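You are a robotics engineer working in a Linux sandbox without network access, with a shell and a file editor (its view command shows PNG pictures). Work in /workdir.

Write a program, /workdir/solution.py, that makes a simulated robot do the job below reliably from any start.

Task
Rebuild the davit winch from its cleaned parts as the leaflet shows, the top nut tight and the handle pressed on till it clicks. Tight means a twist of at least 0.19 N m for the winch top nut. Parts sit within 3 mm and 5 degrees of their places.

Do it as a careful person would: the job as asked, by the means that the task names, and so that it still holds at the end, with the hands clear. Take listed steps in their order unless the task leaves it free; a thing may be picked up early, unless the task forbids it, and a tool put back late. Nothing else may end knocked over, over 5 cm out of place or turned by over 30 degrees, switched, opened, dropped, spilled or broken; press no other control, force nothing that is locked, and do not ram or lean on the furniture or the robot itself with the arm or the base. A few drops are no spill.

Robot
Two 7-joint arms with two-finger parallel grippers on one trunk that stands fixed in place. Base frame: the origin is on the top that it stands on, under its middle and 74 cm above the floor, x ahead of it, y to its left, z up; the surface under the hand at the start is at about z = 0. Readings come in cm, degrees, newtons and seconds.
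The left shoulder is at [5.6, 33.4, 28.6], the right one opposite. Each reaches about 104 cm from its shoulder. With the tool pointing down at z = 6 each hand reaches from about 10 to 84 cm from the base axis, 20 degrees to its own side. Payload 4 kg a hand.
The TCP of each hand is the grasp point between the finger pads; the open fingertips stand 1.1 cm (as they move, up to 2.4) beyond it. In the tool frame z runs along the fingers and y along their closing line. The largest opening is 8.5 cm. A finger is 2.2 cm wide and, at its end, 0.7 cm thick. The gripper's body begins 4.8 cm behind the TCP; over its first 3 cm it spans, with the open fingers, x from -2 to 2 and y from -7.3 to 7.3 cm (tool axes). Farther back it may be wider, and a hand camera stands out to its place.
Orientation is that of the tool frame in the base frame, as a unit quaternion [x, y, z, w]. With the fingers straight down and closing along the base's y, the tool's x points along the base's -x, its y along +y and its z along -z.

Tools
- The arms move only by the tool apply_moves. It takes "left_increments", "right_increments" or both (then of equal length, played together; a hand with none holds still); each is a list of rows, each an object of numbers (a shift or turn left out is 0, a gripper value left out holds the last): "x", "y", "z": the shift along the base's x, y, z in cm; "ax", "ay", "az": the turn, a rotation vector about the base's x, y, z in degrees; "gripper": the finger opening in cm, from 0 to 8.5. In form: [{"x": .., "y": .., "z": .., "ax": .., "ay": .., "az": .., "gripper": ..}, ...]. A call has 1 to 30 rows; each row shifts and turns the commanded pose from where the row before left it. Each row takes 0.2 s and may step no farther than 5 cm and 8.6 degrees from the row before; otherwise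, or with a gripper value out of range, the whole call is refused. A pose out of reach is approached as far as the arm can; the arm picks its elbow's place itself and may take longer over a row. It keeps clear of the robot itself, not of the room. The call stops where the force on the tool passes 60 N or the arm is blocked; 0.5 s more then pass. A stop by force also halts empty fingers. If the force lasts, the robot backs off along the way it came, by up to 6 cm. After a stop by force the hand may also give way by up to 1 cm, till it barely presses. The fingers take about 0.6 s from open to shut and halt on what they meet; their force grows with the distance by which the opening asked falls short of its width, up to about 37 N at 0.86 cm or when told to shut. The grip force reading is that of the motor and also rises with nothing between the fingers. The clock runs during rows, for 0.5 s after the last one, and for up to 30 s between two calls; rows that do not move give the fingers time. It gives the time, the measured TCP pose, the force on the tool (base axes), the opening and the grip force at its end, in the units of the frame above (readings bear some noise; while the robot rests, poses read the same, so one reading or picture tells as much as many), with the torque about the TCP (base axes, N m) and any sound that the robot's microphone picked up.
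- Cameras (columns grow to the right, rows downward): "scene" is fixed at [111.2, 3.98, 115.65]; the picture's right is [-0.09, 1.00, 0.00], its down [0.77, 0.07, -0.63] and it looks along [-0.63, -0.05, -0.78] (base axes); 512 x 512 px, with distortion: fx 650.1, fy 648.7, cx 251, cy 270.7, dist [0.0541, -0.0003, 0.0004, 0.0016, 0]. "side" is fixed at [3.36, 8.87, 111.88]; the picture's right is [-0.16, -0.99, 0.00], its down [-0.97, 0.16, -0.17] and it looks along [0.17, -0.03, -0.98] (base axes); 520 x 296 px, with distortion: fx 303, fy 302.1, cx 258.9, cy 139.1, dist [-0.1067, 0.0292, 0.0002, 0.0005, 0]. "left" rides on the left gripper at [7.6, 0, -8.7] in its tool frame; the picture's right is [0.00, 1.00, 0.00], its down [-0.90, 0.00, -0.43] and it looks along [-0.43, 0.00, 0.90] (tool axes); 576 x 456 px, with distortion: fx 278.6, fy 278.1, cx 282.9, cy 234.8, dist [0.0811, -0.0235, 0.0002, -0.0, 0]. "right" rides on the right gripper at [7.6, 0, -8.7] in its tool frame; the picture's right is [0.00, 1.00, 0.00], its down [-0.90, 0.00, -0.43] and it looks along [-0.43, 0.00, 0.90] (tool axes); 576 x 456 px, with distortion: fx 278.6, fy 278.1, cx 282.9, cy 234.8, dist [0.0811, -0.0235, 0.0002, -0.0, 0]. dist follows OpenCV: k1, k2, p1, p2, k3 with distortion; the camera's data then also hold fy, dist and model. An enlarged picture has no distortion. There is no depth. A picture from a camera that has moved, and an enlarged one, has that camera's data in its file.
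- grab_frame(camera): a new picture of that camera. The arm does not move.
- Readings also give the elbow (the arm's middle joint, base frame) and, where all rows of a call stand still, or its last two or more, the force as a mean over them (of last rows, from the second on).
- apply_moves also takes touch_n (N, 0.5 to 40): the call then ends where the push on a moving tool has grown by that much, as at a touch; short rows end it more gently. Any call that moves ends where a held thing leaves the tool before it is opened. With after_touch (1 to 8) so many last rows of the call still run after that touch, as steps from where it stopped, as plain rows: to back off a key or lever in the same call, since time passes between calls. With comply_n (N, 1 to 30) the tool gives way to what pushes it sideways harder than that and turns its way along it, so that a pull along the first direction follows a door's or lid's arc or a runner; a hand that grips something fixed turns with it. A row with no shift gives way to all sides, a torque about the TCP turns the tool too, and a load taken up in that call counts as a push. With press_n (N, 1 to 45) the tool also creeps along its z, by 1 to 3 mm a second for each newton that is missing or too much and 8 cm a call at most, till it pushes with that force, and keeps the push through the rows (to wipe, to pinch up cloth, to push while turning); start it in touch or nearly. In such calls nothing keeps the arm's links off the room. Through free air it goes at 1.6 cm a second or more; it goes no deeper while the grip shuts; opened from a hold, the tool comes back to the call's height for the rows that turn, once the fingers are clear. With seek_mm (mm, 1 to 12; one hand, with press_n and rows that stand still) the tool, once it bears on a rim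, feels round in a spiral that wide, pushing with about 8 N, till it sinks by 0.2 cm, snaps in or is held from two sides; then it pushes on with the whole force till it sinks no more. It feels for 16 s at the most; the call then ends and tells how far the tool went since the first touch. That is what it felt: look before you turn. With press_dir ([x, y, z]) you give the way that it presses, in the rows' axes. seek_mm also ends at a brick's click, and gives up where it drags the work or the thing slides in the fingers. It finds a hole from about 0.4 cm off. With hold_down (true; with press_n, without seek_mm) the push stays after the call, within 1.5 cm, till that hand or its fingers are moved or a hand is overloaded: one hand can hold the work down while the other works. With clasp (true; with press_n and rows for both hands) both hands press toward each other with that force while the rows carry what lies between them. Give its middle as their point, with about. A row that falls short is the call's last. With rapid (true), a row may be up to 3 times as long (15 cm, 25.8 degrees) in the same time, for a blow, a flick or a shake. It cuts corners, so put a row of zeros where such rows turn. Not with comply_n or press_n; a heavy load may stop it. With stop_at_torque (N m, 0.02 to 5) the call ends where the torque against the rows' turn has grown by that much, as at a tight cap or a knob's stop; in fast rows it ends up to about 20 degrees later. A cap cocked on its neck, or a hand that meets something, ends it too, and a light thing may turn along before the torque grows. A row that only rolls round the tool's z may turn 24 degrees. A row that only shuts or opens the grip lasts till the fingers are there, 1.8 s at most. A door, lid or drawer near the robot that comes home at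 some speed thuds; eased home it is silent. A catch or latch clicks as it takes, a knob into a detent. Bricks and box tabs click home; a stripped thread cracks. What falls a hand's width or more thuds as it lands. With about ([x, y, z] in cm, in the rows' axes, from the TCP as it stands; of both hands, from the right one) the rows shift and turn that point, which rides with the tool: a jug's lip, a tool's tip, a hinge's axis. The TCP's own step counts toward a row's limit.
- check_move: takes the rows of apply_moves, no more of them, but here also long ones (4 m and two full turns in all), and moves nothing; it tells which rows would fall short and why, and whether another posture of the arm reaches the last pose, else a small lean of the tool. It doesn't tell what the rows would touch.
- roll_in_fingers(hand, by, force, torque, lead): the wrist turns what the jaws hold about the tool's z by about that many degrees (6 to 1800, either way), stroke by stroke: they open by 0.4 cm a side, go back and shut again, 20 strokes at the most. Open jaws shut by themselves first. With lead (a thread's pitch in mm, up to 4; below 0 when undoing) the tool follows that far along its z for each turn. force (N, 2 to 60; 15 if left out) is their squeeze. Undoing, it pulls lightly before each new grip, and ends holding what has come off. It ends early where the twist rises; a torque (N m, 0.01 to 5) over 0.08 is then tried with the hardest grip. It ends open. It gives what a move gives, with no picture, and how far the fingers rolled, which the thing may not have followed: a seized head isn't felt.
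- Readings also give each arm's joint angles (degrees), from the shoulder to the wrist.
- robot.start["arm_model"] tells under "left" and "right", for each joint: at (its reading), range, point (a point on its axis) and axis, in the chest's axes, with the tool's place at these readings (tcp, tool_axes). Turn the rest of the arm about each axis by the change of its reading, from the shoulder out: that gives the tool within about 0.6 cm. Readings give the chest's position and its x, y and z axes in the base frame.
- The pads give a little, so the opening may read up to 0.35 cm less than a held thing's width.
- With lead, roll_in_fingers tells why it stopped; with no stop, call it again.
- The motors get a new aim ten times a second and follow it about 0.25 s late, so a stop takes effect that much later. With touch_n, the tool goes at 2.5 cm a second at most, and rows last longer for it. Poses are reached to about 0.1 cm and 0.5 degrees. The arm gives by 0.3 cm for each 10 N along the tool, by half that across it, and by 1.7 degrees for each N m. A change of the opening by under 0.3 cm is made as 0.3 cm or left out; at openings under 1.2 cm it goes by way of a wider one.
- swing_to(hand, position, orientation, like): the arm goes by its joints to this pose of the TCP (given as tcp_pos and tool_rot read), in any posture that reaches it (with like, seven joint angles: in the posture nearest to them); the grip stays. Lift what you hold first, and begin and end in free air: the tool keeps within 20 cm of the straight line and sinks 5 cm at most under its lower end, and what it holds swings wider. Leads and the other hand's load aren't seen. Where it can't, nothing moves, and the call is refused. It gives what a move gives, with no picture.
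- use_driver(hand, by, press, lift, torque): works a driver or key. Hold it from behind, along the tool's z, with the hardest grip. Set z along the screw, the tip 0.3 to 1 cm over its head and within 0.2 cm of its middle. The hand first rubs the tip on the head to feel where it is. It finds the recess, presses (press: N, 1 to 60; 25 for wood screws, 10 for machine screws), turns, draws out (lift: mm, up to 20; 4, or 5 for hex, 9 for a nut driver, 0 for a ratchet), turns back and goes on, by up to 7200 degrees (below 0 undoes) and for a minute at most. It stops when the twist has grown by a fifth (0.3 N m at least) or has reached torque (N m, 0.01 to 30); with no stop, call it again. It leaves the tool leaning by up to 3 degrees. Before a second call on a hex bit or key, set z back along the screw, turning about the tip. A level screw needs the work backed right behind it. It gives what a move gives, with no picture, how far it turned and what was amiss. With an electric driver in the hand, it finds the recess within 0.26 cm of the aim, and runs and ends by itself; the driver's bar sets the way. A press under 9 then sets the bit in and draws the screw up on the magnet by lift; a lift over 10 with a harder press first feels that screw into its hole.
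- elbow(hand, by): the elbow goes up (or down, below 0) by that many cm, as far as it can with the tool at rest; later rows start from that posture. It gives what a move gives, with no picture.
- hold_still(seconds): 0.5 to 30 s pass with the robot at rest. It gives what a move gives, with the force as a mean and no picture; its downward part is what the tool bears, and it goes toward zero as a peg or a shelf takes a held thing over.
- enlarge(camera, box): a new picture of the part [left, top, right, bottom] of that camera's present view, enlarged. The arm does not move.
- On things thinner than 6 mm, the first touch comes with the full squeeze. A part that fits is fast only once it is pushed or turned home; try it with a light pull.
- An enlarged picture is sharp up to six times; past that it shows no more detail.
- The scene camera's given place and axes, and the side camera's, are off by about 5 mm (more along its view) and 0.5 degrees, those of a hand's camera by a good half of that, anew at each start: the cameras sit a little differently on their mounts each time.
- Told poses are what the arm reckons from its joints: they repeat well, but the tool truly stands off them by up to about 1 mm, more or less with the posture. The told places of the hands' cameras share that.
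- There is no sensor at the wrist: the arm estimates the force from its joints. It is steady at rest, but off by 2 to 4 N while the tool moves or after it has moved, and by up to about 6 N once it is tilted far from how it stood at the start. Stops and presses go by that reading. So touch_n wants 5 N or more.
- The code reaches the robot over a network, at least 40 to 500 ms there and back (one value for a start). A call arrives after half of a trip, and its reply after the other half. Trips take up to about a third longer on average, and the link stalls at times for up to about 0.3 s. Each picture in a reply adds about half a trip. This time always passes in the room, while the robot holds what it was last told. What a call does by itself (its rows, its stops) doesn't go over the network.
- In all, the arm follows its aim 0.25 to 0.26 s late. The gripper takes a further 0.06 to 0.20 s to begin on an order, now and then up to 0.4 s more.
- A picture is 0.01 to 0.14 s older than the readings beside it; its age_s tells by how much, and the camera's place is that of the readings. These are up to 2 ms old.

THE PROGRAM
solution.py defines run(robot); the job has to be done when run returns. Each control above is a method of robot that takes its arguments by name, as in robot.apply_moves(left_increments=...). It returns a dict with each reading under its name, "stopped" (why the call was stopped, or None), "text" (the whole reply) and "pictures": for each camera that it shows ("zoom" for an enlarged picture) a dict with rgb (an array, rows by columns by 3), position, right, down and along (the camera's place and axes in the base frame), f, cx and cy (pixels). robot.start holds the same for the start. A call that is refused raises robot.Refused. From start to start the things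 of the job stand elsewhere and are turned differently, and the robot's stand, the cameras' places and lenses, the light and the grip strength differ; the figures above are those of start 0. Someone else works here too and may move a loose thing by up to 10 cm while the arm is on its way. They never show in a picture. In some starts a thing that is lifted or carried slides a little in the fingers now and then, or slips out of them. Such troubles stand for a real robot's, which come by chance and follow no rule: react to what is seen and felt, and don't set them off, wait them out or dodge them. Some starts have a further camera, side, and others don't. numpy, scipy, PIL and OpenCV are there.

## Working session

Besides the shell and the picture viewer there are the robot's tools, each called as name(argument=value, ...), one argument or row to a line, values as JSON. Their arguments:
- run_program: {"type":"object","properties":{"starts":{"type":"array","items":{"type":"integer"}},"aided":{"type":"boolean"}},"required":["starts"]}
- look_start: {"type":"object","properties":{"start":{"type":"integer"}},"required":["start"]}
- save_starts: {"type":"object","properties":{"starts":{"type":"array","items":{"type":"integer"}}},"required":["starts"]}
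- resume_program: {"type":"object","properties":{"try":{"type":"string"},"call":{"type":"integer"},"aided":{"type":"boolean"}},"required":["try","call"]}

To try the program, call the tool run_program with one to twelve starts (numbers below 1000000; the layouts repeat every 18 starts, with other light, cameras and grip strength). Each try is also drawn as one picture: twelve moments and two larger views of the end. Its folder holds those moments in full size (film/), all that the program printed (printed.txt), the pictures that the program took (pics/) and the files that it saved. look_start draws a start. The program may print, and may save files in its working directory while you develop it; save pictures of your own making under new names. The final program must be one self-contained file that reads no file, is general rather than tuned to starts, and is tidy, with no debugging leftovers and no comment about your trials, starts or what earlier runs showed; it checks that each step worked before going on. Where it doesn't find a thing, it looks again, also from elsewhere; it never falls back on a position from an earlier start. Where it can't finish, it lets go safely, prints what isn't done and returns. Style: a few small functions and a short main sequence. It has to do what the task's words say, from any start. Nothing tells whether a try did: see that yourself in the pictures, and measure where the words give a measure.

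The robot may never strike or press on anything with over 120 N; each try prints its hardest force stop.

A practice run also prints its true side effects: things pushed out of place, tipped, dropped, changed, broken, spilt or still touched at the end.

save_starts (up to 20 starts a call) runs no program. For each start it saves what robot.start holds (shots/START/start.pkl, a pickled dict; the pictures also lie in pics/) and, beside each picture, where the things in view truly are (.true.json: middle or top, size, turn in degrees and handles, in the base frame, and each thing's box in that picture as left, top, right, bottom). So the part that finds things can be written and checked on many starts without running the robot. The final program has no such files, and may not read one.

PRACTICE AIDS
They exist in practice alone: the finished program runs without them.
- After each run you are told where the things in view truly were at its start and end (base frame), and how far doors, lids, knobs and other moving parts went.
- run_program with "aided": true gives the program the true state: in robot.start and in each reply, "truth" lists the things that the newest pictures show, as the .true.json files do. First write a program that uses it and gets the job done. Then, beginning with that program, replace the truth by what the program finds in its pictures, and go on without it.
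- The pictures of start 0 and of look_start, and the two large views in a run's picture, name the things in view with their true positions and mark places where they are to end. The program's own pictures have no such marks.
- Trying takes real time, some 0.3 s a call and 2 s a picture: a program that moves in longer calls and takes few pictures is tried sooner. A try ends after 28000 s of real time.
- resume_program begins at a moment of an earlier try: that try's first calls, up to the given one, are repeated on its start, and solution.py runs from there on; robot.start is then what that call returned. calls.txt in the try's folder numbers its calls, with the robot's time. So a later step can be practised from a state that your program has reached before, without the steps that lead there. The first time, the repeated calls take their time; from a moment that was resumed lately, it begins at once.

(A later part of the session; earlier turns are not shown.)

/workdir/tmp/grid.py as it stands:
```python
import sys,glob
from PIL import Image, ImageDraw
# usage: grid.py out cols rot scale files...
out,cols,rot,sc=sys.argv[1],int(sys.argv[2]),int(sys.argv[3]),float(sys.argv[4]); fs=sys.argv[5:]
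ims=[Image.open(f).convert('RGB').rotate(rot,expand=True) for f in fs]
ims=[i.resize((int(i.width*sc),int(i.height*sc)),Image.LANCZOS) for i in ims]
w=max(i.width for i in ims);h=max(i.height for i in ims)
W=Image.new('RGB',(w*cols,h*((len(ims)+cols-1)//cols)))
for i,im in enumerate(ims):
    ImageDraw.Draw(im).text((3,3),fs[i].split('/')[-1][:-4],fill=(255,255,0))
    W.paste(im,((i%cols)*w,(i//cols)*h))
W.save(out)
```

```bash
cd /workdir/runs/003_start0/pics; python3 ../../../tmp/grid.py /workdir/tmp/b.png 3 180 1 013_r*.png 014_z*.png 017_l*.png 018_z*.png 019_z*.png 021_z*.png; cat ../calls.txt
```

```text
1 1.6 s apply_moves
2 1.8 s grab_frame
3 2.2 s enlarge
4 2.5 s enlarge
5 2.7 s enlarge
6 3.0 s enlarge
7 3.3 s enlarge
8 3.5 s enlarge
9 3.8 s enlarge
10 4.1 s enlarge
11 6.2 s apply_moves
12 6.4 s grab_frame
13 6.6 s enlarge
14 7.8 s apply_moves
15 10.6 s apply_moves
16 10.8 s grab_frame
17 11.1 s enlarge
18 11.4 s enlarge
19 11.7 s enlarge
```

View /workdir/tmp/b.png

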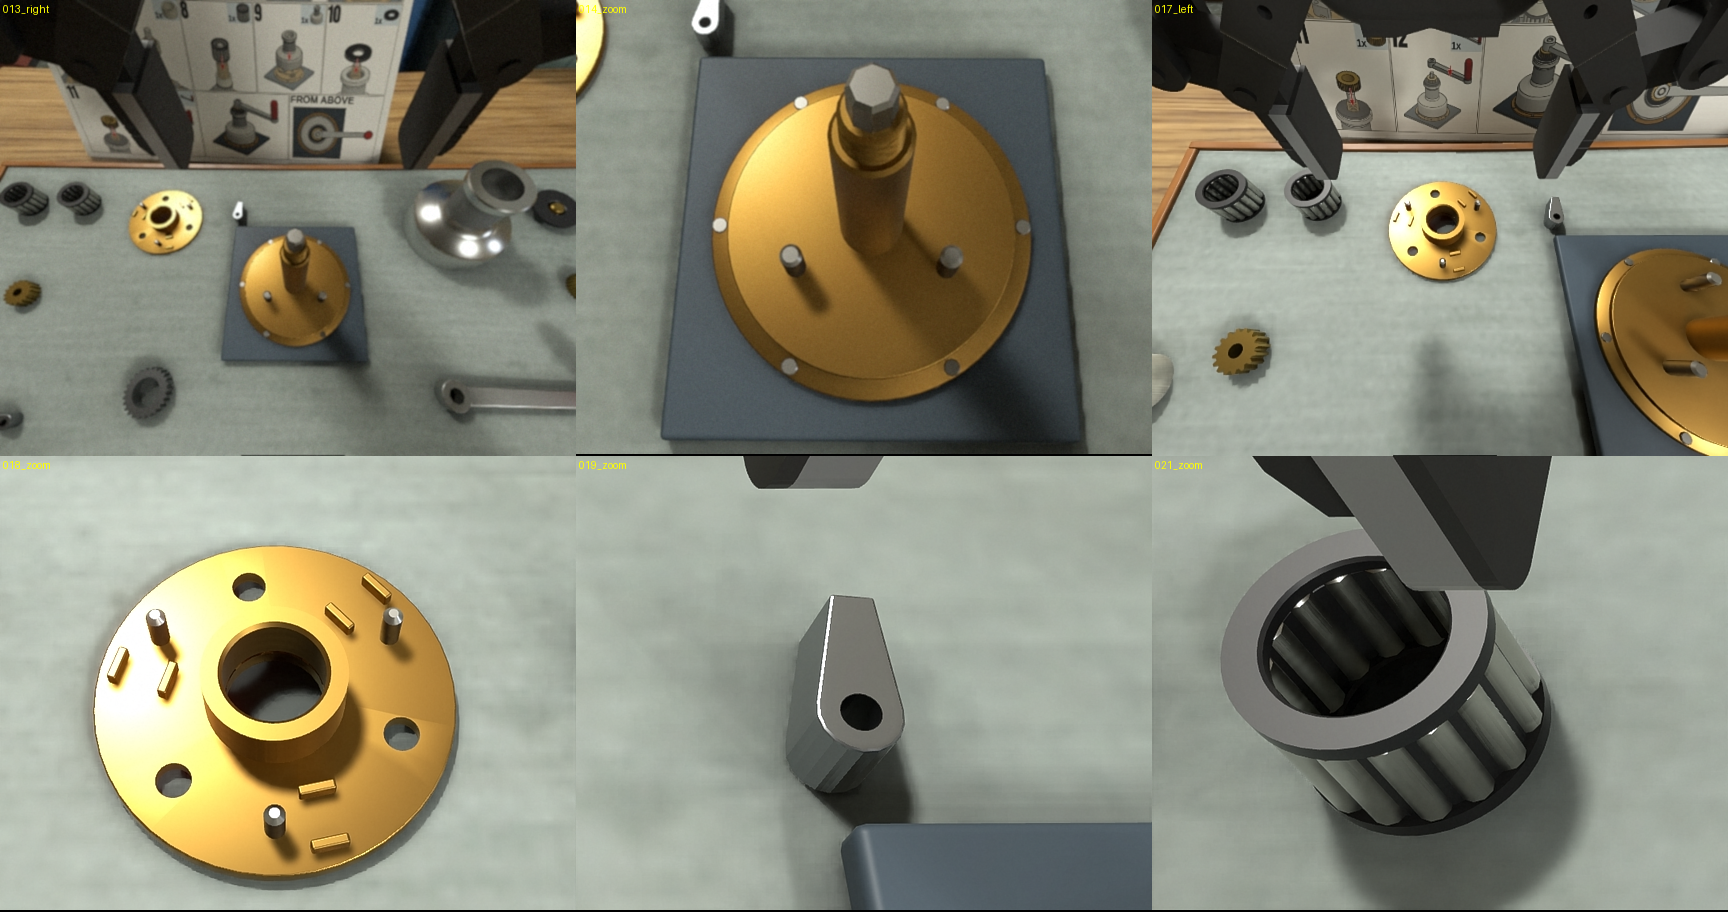

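```bash
cd /workdir; mkdir -p dev; cat > dev/base0.py <<'E'
import numpy as np, cv2, pickle
from scipy.spatial.transform import Rotation as R
DOWN=R.from_quat([0,1,0,0])
CAM_P=np.array([7.6,0,-8.7])
def ori(yaw,lean):
    "yaw 0: camera toward the robot; lean>0: body leans to the camera side"
    return R.from_euler('z',yaw,degrees=True)*R.from_euler('y',-lean,degrees=True)*DOWN
class Rig:
    def __init__(s,robot):
        s.r=robot; s.st=robot.start; s.log=[]
        s.yaw={'left':0,'right':0}; s.lean={'left':0,'right':0}
        s.cmd={h:(np.array(s.st[h+'_tcp_pos']),R.from_quat(s.st[h+'_tool_rot'])) for h in s.yaw}
    def pose(s,h): return np.array(s.st[h+'_tcp_pos']),R.from_quat(s.st[h+'_tool_rot'])
    def go(s,h,pos,yaw=None,lean=None,grip=None,step=4,**kw):
        yaw=s.yaw[h] if yaw is None else yaw; lean=s.lean[h] if lean is None else lean
        p,r=s.pose(h); pos=np.array(pos,float)
        n=int(max(np.linalg.norm(pos-p)/step,np.hypot(yaw-s.yaw[h],lean-s.lean[h])/7.5))+1
        rows=[];pp,rr=p,r
        for i in range(1,n+1):
            t=i/n; q=p+(pos-p)*t; o=ori(s.yaw[h]+(yaw-s.yaw[h])*t,s.lean[h]+(lean-s.lean[h])*t)
            d=q-pp; rv=np.degrees((o*rr.inv()).as_rotvec()); pp,rr=q,o
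            row=dict(zip(['x','y','z','ax','ay','az'],map(float,[*d,*rv])))
            if grip is not None: row['gripper']=grip
            rows.append(row)
        for i in range(0,n,30):
            s.st=s.r.apply_moves(**{h+'_increments':rows[i:i+30]},**kw)
            if s.st['stopped']: print('STOP',s.st['stopped']); break
        s.yaw[h],s.lean[h]=yaw,lean
        p,r=s.pose(h); e=np.linalg.norm(p-pos); a=np.degrees((r*ori(yaw,lean).inv()).magnitude())
        if e>.3 or a>1: print('short',h,pos,yaw,lean,round(e,2),round(a,1),s.st[h+'_joint angles'])
        return s.st
    def zoom(s,h,P,w,tag=''):
        p,r=s.pose(h); v=r.inv().apply(np.array(P,float)-p)-CAM_P
        X,Y,Z=v[1],v@[-.903,0,-.43],v@[-.43,0,.903]
        x,y=X/Z,Y/Z; q=x*x+y*y; k=1+.0811*q-.0235*q*q
        u,vv=282.9+278.6*x*k,234.8+278.1*y*k
        w=min(576,max(96,w/Z*278.6)); hh=w*456/576
        u=np.clip(u,w/2,576-w/2); vv=np.clip(vv,hh/2,456-hh/2)
        z=s.r.enlarge(camera=h,box=[u-w/2,vv-hh/2,u+w/2,vv+hh/2])
        pic=z['pictures']['zoom']
        s.log.append(dict(tag=tag,hand=h,pic=pic,st={k:v for k,v in s.st.items() if k not in('pictures','text')},truth=z.get('truth'),keys=list(z)))
        return pic
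    def look(s,h,P,dist,yaw,lean,w,tag='',el=None):
        "put P on the camera's axis"
        o=ori(yaw,lean); d=np.array([-.43,0,.903]) if el is None else np.array([-np.sin(np.radians(el)),0,np.cos(np.radians(el))])
        pos=np.array(P,float)-o.apply(CAM_P+dist*d)
        s.go(h,pos,yaw,lean)
        return s.zoom(h,P,w,tag)
    def save(s): pickle.dump(s.log,open('log.pkl','wb'))
E
cat dev/base0.py > solution.py; cat >> solution.py <<'E'
def run(robot):
    g=Rig(robot)
    # gripper geometry: the right hand seen by the left camera
    g.go('left',[44,40,40]); g.go('right',[36,-5,40])
    for grip in (8.5,3.5):
        g.go('right',[36,-5,40],0,0,grip=grip); g.go('right',[36,-5,40],0,0,grip=grip)
        g.look('left',[36,-5,47],45,-90,64.5,36,'grip side')
    g.zoom('left',[36,-5,42],16,'finger side')
    for grip in (3.5,1.2,8.5):
        g.go('right',[36,-5,40],90,0,grip=grip); g.go('right',[36,-5,40],90,0,grip=grip)
        g.zoom('left',[36,-5,46],26,'grip front')
    g.save()
E
```

```text
(no output)
```

run_program(
  starts=[0],
)

```text
start 0: the program ran to its end; ended at 23 s after 20 calls; force stops 0; side effects: none; picture: runs/004_start0/film.png
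truly, at the start (base frame, cm): large winch gear middle [25.6, 5.4, 1.9], turned -90.0 degrees; small winch gear middle [35.0, 21.1, 1.9], turned 118.0 degrees; small winch gear middle [15.6, 21.4, 0.7], turned 147.0 degrees; small winch gear middle [22.8, 28.5, 1.9], turned 144.0 degrees; gear carrier middle [44.1, 7.9, 2.2], turned -78.0 degrees; winch pawl middle [45.1, -1.4, 1.9], turned -6.0 degrees; winch pawl middle [30.0, 28.1, 1.7], turned -146.0 degrees; winch pawl middle [23.6, 17.9, 1.9], turned 79.0 degrees; roller bearing middle [46.6, 18.6, 2.5], turned -19.0 degrees; bearing spacer middle [33.3, 27.1, 2.0], turned -143.0 degrees; roller bearing middle [46.5, 25.1, 2.5], turned -15.0 degrees; winch drum middle [43.1, -27.6, 6.4], turned -90.0 degrees; winch top plate middle [45.6, -40.6, 2.3], turned -90.0 degrees; winch top nut middle [36.0, -40.6, 1.8], turned 14.0 degrees; winch handle middle [25.6, -31.1, 4.9], turned -90.0 degrees; winch leaflet middle [63.8, 0.1, 13.3], turned -92.0 degrees
truly, at the end (base frame, cm): large winch gear middle [25.6, 5.4, 1.9], turned -90.0 degrees; small winch gear middle [35.0, 21.1, 1.9], turned 118.0 degrees; small winch gear middle [15.6, 21.4, 0.7], turned 147.0 degrees; small winch gear middle [22.8, 28.5, 1.9], turned 144.0 degrees; gear carrier middle [44.1, 7.9, 2.2], turned -78.0 degrees; winch pawl middle [45.1, -1.4, 1.9], turned -6.0 degrees; winch pawl middle [30.0, 28.1, 1.7], turned -146.0 degrees; winch pawl middle [23.6, 17.9, 1.9], turned 79.0 degrees; roller bearing middle [46.6, 18.6, 2.5], turned -19.0 degrees; bearing spacer middle [33.3, 27.1, 2.0], turned -143.0 degrees; roller bearing middle [46.5, 25.1, 2.5], turned -15.0 degrees; winch drum middle [43.1, -27.6, 6.4], turned -90.0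 degrees; winch top plate middle [45.6, -40.6, 2.3], turned -90.0 degrees; winch top nut middle [36.0, -40.6, 1.8], turned 14.0 degrees; winch handle middle [25.6, -31.1, 4.9], turned -90.0 degrees; winch pedestal middle [35.6, -8.6, 9.1], turned -90.0 degrees
short left [36.         28.88256644 50.14299479] -90 64.5 0.49 3.8 [-39.3, 83.8, -175.5, 92.3, 51.9, 108.9, 175.4]
short left [36.         28.88256644 50.14299479] -90 64.5 0.23 3.5 [-39.2, 83.7, -175.3, 92.3, 51.6, 108.7, 175.3]
```

```bash
cd /workdir; ls runs/004_start0; cat > tmp/gg.py <<'E'
import pickle,numpy as np,cv2
from scipy.spatial.transform import Rotation as R
L=pickle.load(open('runs/004_start0/log.pkl','rb'))
out=[]
for e in L[1:]:
    pic=e['pic']; st=e['st']; p=np.array(st['right_tcp_pos']); r=R.from_quat(st['right_tool_rot'])
    im=pic['rgb'].copy(); im=(255*(im/255.)**.55).astype(np.uint8)
    im=cv2.resize(im,None,fx=1,fy=1)
    def pr(P):
        v=p+r.apply(P)-pic['position']; return (int(pic['cx']+pic['f']*(v@pic['right'])/(v@pic['along'])),int(pic['cy']+pic['f']*(v@pic['down'])/(v@pic['along'])))
    ax=0 if 'side' in e['tag'] else 1
    for a in range(-12,13,2):
        for z in range(-24,5,2):
            P=np.zeros(3);P[ax]=a;P[2]=z
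            cv2.circle(im,pr(P),1,(255,0,0) if a and z else (255,255,0),-1)
    cv2.putText(im,e['tag']+str(st['right_opening']),(5,20),0,.5,(0,255,0))
    out.append(cv2.resize(im,(576,456)))
cv2.imwrite('tmp/a.png',np.vstack([np.hstack(out[:3]),np.hstack((out[3:]+[out[0]*0])[:3])])[...,::-1])
E
python3 tmp/gg.py
```

```text
calls.txt
film
film.png
log.pkl
pics
printed.txt
solution.py
```

View /workdir/tmp/a.png

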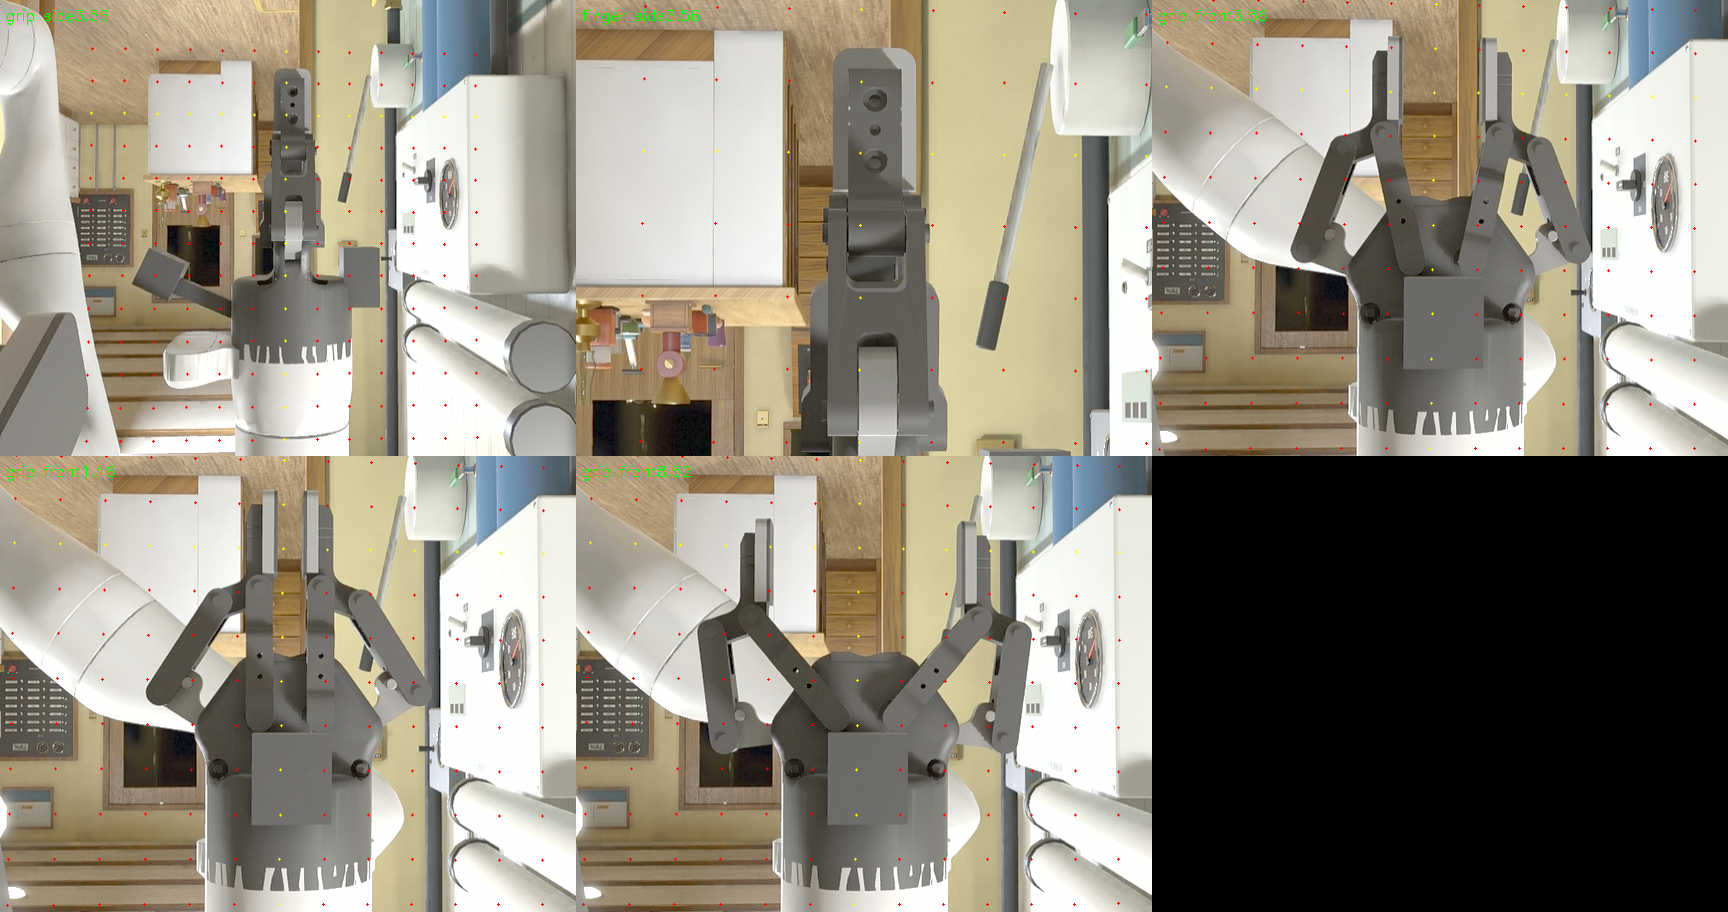

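```bash
cd /workdir; cat dev/base0.py > solution.py; cat >> solution.py <<'E'
def run(robot):
    g=Rig(robot)
    g.go('right',[40,-45,40])
    P=np.array([35.6,-8.6,0])
    g.go('left',[40,5,40])
    for yaw,lean in [(0,0),(-90,0),(-180,0),(-90,-25),(-135,-40),(-90,20),(0,20)]:
        g.look('left',P+[0,0,8],36,yaw,lean,21,'ped',el=18)
    g.look('left',P+[0,0,13],22,0,35,10,'pedtop',el=20)
    g.look('left',P+[0,0,3],25,-60,10,14,'pedbase',el=20)
    g.go('left',[40,5,30],0,0)
    for name,Q,w in [('carrier',[44.1,7.9,2],12),('large',[25.6,5.4,2],7),('small',[35,21.1,2],6),('pawl',[23.6,17.9,2],6),('spacer',[33.3,27.1,2],7),('pawlside',[30,28.1,2],6),('bearing',[46.6,18.6,2.5],7)]:
        g.look('left',Q,21,0,-10,w,name,el=12)
        g.look('left',Q,21,0,28,w,name,el=18)
    g.go('left',[40,40,40],0,0)
    for name,Q,w,d in [('drum',[43.1,-27.6,6.4],18,30),('plate',[45.6,-40.6,2],8,22),('nut',[36,-40.6,2],7,22),('handle',[25.6,-31.1,3],22,28),('hub',[25.6,-23.6,2],7,22)]:
        yaw=90 if name in('handle','hub') else 60
        g.go('right',[36,-35,30],yaw,0)
        g.look('right',Q,d,yaw,-10,w,name,el=12)
        g.look('right',Q,d,yaw if name not in('handle','hub') else 170,28,w,name,el=18)
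    g.save()
E
```

```text
(no output)
```

run_program(
  starts=[0],
  aided=true,
)

```text
start 0: the program crashed; ended at 15 s after 9 calls; force stops 0; side effects: none; picture: runs/005_start0/film.png
truly, at the start (base frame, cm): large winch gear middle [25.6, 5.4, 1.9], turned -90.0 degrees; small winch gear middle [35.0, 21.1, 1.9], turned 118.0 degrees; small winch gear middle [15.6, 21.4, 0.7], turned 147.0 degrees; small winch gear middle [22.8, 28.5, 1.9], turned 144.0 degrees; gear carrier middle [44.1, 7.9, 2.2], turned -78.0 degrees; winch pawl middle [45.1, -1.4, 1.9], turned -6.0 degrees; winch pawl middle [30.0, 28.1, 1.7], turned -146.0 degrees; winch pawl middle [23.6, 17.9, 1.9], turned 79.0 degrees; roller bearing middle [46.6, 18.6, 2.5], turned -19.0 degrees; bearing spacer middle [33.3, 27.1, 2.0], turned -143.0 degrees; roller bearing middle [46.5, 25.1, 2.5], turned -15.0 degrees; winch drum middle [43.1, -27.6, 6.4], turned -90.0 degrees; winch top plate middle [45.6, -40.6, 2.3], turned -90.0 degrees; winch top nut middle [36.0, -40.6, 1.8], turned 14.0 degrees; winch handle middle [25.6, -31.1, 4.9], turned -90.0 degrees; winch leaflet middle [63.8, 0.1, 13.3], turned -92.0 degrees
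truly, at the end (base frame, cm): large winch gear middle [25.6, 5.4, 1.9], turned -90.0 degrees; small winch gear middle [35.0, 21.1, 1.9], turned 118.0 degrees; small winch gear middle [15.6, 21.4, 0.7], turned 147.0 degrees; small winch gear middle [22.8, 28.5, 1.9], turned 144.0 degrees; gear carrier middle [44.1, 7.9, 2.2], turned -78.0 degrees; winch pawl middle [45.1, -1.4, 1.9], turned -6.0 degrees; winch pawl middle [30.0, 28.1, 1.7], turned -146.0 degrees; winch pawl middle [23.6, 17.9, 1.9], turned 79.0 degrees; roller bearing middle [46.6, 18.6, 2.5], turned -19.0 degrees; bearing spacer middle [33.3, 27.1, 2.0], turned -143.0 degrees; roller bearing middle [46.5, 25.1, 2.5], turned -15.0 degrees; winch drum middle [43.1, -27.6, 6.4], turned -90.0 degrees; winch top plate middle [45.6, -40.6, 2.3], turned -90.0 degrees; winch top nut middle [36.0, -40.6, 1.8], turned 14.0 degrees; winch handle middle [25.6, -31.1, 4.9], turned -90.0 degrees; winch pedestal middle [35.6, -8.6, 9.1], turned -90.0 degrees
short left [39.1246118  -8.6        33.53803459] -180 0 4.8 84.4 [19.8, 60.9, -110.6, 69.5, 67.3, 117.2, 175.4]
Traceback (most recent call last):
  File "solution.py", line 56, in run
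    g.look('left',P+[0,0,8],36,yaw,lean,21,'ped',el=18)
    ~~~~~~^^^^^^^^^^^^^^^^^^^^^^^^^^^^^^^^^^^^^^^^^^^^^
  File "solution.py", line 47, in look
    s.go(h,pos,yaw,lean)
    ~~~~^^^^^^^^^^^^^^^^
  File "solution.py", line 26, in go
    s.st=s.r.apply_moves(**{h+'_increments':rows[i:i+30]},**kw)
         ~~~~~~~~~~~~~~~^^^^^^^^^^^^^^^^^^^^^^^^^^^^^^^^^^^^^^^
Refused: row 1 steps farther than a row can; nothing moved
```

```bash
cd /workdir; python3 - <<'E'
s=open('solution.py').read()
s=s.replace("[(0,0),(-90,0),(-180,0),(-90,-25),(-135,-40),(-90,20),(0,20)]","[(0,0),(90,0),(180,0),(270,0),(270,20),(180,-25),(90,-40),(0,20)]")
s=s.replace("25,-60,10,14","25,60,10,14").replace("yaw=90 if name in('handle','hub') else 60","yaw=0 if name in('handle','hub') else -60").replace("else 170,28","else -10,28")
open('solution.py','w').write(s)
E
```

```text
(no output)
```

run_program(
  starts=[0],
  aided=true,
)

```text
start 0: the program crashed; ended at 66 s after 40 calls; force stops 0; side effects: none; picture: runs/006_start0/film.png
truly, at the start (base frame, cm): large winch gear middle [25.6, 5.4, 1.9], turned -90.0 degrees; small winch gear middle [35.0, 21.1, 1.9], turned 118.0 degrees; small winch gear middle [15.6, 21.4, 0.7], turned 147.0 degrees; small winch gear middle [22.8, 28.5, 1.9], turned 144.0 degrees; gear carrier middle [44.1, 7.9, 2.2], turned -78.0 degrees; winch pawl middle [45.1, -1.4, 1.9], turned -6.0 degrees; winch pawl middle [30.0, 28.1, 1.7], turned -146.0 degrees; winch pawl middle [23.6, 17.9, 1.9], turned 79.0 degrees; roller bearing middle [46.6, 18.6, 2.5], turned -19.0 degrees; bearing spacer middle [33.3, 27.1, 2.0], turned -143.0 degrees; roller bearing middle [46.5, 25.1, 2.5], turned -15.0 degrees; winch drum middle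 [43.1, -27.6, 6.4], turned -90.0 degrees; winch top plate middle [45.6, -40.6, 2.3], turned -90.0 degrees; winch top nut middle [36.0, -40.6, 1.8], turned 14.0 degrees; winch handle middle [25.6, -31.1, 4.9], turned -90.0 degrees; winch leaflet middle [63.8, 0.1, 13.3], turned -92.0 degrees
truly, at the end (base frame, cm): large winch gear middle [25.6, 5.4, 1.9], turned -90.0 degrees; small winch gear middle [35.0, 21.1, 1.9], turned 118.0 degrees; small winch gear middle [15.6, 21.4, 0.7], turned 147.0 degrees; small winch gear middle [22.8, 28.5, 1.9], turned 144.0 degrees; gear carrier middle [44.1, 7.9, 2.2], turned -78.0 degrees; winch pawl middle [45.1, -1.4, 1.9], turned -6.0 degrees; winch pawl middle [30.0, 28.1, 1.7], turned -146.0 degrees; winch pawl middle [23.6, 17.9, 1.9], turned 79.0 degrees; roller bearing middle [46.6, 18.6, 2.5], turned -19.0 degrees; bearing spacer middle [33.3, 27.1, 2.0], turned -143.0 degrees; roller bearing middle [46.5, 25.1, 2.5], turned -15.0 degrees; winch drum middle [43.1, -27.6, 6.4], turned -90.0 degrees; winch top plate middle [45.6, -40.6, 2.3], turned -90.0 degrees; winch top nut middle [36.0, -40.6, 1.8], turned 14.0 degrees; winch handle middle [25.6, -31.1, 4.9], turned -90.0 degrees; winch pedestal middle [35.6, -8.6, 9.1], turned -90.0 degrees
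short left [30.68866849 21.1        12.4741656 ] 0 28 2.12 8.7 [48.8, 9.2, 15.0, 145.4, 42.2, 13.0, 105.0]
short left [19.28866849 17.9        12.4741656 ] 0 28 3.94 15.4 [-10.1, 28.5, -86.4, 144.9, 60.1, 48.7, 57.1]
Traceback (most recent call last):
  File "solution.py", line 61, in run
    g.look('left',Q,21,0,-10,w,name,el=12)
    ~~~~~~^^^^^^^^^^^^^^^^^^^^^^^^^^^^^^^^
  File "solution.py", line 47, in look
    s.go(h,pos,yaw,lean)
    ~~~~^^^^^^^^^^^^^^^^
  File "solution.py", line 26, in go
    s.st=s.r.apply_moves(**{h+'_increments':rows[i:i+30]},**kw)
         ~~~~~~~~~~~~~~~^^^^^^^^^^^^^^^^^^^^^^^^^^^^^^^^^^^^^^^
Refused: row 1 steps farther than a row can; nothing moved
```

```bash
cd /workdir; python3 - <<'E'
s=open('dev/base0.py').read()
old=s[s.index("        p,r=s.pose(h); pos=np.array(pos,float)"):s.index("            d=q-pp; rv")]
new='''        p,r=s.pose(h); pos=np.array(pos,float)
        M=r.as_matrix(); y0=np.degrees(np.arctan2(-M[0,1],M[1,1])); y0=s.yaw[h]+(y0-s.yaw[h]+180)%360-180
        l0=np.degrees(np.arctan2(-M[2,0],-M[2,2])); res=(r*ori(y0,l0).inv()).as_rotvec()
        n=int(max(np.linalg.norm(pos-p)/step,(np.hypot(yaw-y0,lean-l0)+np.degrees(np.linalg.norm(res)))/7.5))+1
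        rows=[];pp,rr=p,r
        for i in range(1,n+1):
            t=i/n; q=p+(pos-p)*t; o=R.from_rotvec(res*(1-t))*ori(y0+(yaw-y0)*t,l0+(lean-l0)*t)
'''
s=s.replace(old,new)
open('dev/base0.py','w').write(s)
E
cat dev/base0.py > solution.py; cat >> solution.py <<'E'
def run(robot):
    g=Rig(robot)
    g.go('right',[40,-45,40])
    P=np.array([35.6,-8.6,0])
    g.go('left',[40,5,40])
    for yaw,lean in [(0,0),(90,0),(180,0),(270,0),(270,20),(180,-25),(90,-40),(0,20)]:
        g.look('left',P+[0,0,8],36,yaw,lean,21,'ped',el=18)
    g.look('left',P+[0,0,13],22,0,35,10,'pedtop',el=20)
    g.look('left',P+[0,0,3],25,60,10,14,'pedbase',el=20)
    g.go('left',[40,5,30],0,0)
    for name,Q,w,yaw in [('carrier',[44.1,7.9,2],12,20),('bearing',[46.6,18.6,2.5],7,60),('small',[35,21.1,2],6,140),('pawl',[23.6,17.9,2],6,160),('spacer',[33.3,27.1,2],7,170),('pawlside',[30,28.1,2],6,170),('large',[25.6,5.4,2],7,230)]:
        g.go('left',[40,15,28],yaw,0)
        g.look('left',Q,21,yaw,-10,w,name,el=12)
        g.look('left',Q,21,yaw,28,w,name,el=18)
    g.go('left',[40,40,40],0,0)
    for name,Q,w,d,yaw in [('drum',[43.1,-27.6,6.4],18,30,-270),('plate',[45.6,-40.6,2],8,22,-270),('nut',[36,-40.6,2],7,22,-240),('handle',[25.6,-31.1,3],22,30,-180),('hub',[25.6,-23.6,2],7,24,-140)]:
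        g.go('right',[40,-30,32],yaw,0)
        g.look('right',Q,d,yaw,-10,w,name,el=12)
        g.look('right',Q,d,yaw,28 if name not in ('handle','hub') else 15,w,name,el=18)
    g.save()
E
```

```text
(no output)
```

run_program(
  starts=[0],
  aided=true,
)

```text
start 0: the program ran to its end; ended at 141 s after 86 calls; force stops 0; side effects: none; picture: runs/007_start0/film.png
truly, at the start (base frame, cm): large winch gear middle [25.6, 5.4, 1.9], turned -90.0 degrees; small winch gear middle [35.0, 21.1, 1.9], turned 118.0 degrees; small winch gear middle [15.6, 21.4, 0.7], turned 147.0 degrees; small winch gear middle [22.8, 28.5, 1.9], turned 144.0 degrees; gear carrier middle [44.1, 7.9, 2.2], turned -78.0 degrees; winch pawl middle [45.1, -1.4, 1.9], turned -6.0 degrees; winch pawl middle [30.0, 28.1, 1.7], turned -146.0 degrees; winch pawl middle [23.6, 17.9, 1.9], turned 79.0 degrees; roller bearing middle [46.6, 18.6, 2.5], turned -19.0 degrees; bearing spacer middle [33.3, 27.1, 2.0], turned -143.0 degrees; roller bearing middle [46.5, 25.1, 2.5], turned -15.0 degrees; winch drum middle [43.1, -27.6, 6.4], turned -90.0 degrees; winch top plate middle [45.6, -40.6, 2.3], turned -90.0 degrees; winch top nut middle [36.0, -40.6, 1.8], turned 14.0 degrees; winch handle middle [25.6, -31.1, 4.9], turned -90.0 degrees; winch leaflet middle [63.8, 0.1, 13.3], turned -92.0 degrees
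truly, at the end (base frame, cm): large winch gear middle [25.6, 5.4, 1.9], turned -90.0 degrees; small winch gear middle [35.0, 21.1, 1.9], turned 118.0 degrees; small winch gear middle [15.6, 21.4, 0.7], turned 147.0 degrees; small winch gear middle [22.8, 28.5, 1.9], turned 144.0 degrees; gear carrier middle [44.1, 7.9, 2.2], turned -78.0 degrees; winch pawl middle [45.1, -1.4, 1.9], turned -6.0 degrees; winch pawl middle [30.0, 28.1, 1.7], turned -146.0 degrees; winch pawl middle [23.6, 17.9, 1.9], turned 79.0 degrees; roller bearing middle [46.6, 18.6, 2.5], turned -19.0 degrees; bearing spacer middle [33.3, 27.1, 2.0], turned -143.0 degrees; roller bearing middle [46.5, 25.1, 2.5], turned -15.0 degrees; winch drum middle [38.2, -24.9, 6.4], turned -90.0 degrees; winch top plate middle [45.6, -40.6, 2.3], turned -90.0 degrees; winch top nut middle [36.0, -40.6, 1.8], turned 14.0 degrees; winch handle middle [25.6, -31.1, 4.9], turned -90.0 degrees; winch pedestal middle [35.6, -8.6, 9.1], turned -90.0 degrees
short left [18.67515522 19.69249691 13.09965377] 160 -10 4.46 1.7 [80.3, -4.9, 32.4, 145.0, 12.5, 32.3, -38.0]
short left [28.13871086 28.01007453 13.09965377] 170 -10 1.78 0.5 [53.5, 0.1, 39.2, 145.2, 1.3, 25.2, -5.3]
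short left [24.83871086 29.01007453 13.09965377] 170 -10 3.5 1.6 [9.6, -2.2, -7.3, 144.7, 2.1, 29.3, -8.7]
short right [ 21.66543345 -26.90149334  16.09782625] -140 -10 1.81 0.9 [-77.3, 33.2, -120.7, 145.2, 39.1, 50.2, -30.7]
```

```bash
cd /workdir; cat > tmp/lg.py <<'E'
import pickle,sys,numpy as np,cv2
L=pickle.load(open(sys.argv[1],'rb')); idx=eval(sys.argv[2]); cols=int(sys.argv[3]); sc=float(sys.argv[4]) if len(sys.argv)>4 else 1
out=[]
for i in idx:
    e=L[i]; im=cv2.resize(e['pic']['rgb'],(int(576*sc),int(456*sc)),interpolation=cv2.INTER_AREA); cv2.putText(im,f"{i} {e['tag']}",(5,15),0,.5,(0,255,0)); out.append(im)
while len(out)%cols: out.append(out[0]*0)
cv2.imwrite('tmp/a.png',np.vstack([np.hstack(out[i:i+cols]) for i in range(0,len(out),cols)])[...,::-1])
E
python3 tmp/lg.py runs/007_start0/log.pkl "[3,4,7,8,9,11,13,15,17]" 3; cp tmp/a.png tmp/b.png;  python3 tmp/lg.py runs/007_start0/log.pkl "[19,20,21,23,25,27,29,31,32]" 3; python3 -c "
import pickle
L=pickle.load(open('runs/007_start0/log.pkl','rb')); print(L[3]['keys'],L[3]['truth'][:1] if L[3]['truth'] else None); print(L[3]['st'].keys())"
```

```text
['stopped', 'text', '3.53 times; it has an f, cx and cy of its own', 'truth', 'pictures'] [{'name': 'large winch gear', 'centre': [25.6, 5.4, 1.9], 'size': [3.9, 3.9, 1.4], 'yaw': -90.0, 'tilt': 0, 'foot_top_z': [1.2, 2.6]}]
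dict_keys(['stopped', 't', 'left_tcp_pos', 'left_tool_rot', 'left_contact_force', 'left_torque', 'left_opening', 'left_grasp_force', 'left_joint angles', 'left_elbow', 'right_tcp_pos', 'right_tool_rot', 'right_contact_force', 'right_torque', 'right_opening', 'right_grasp_force', 'right_joint angles', 'right_elbow', "left joints allow a turn about the tool's z of", 'chest position', 'chest axes', 'truth'])
```

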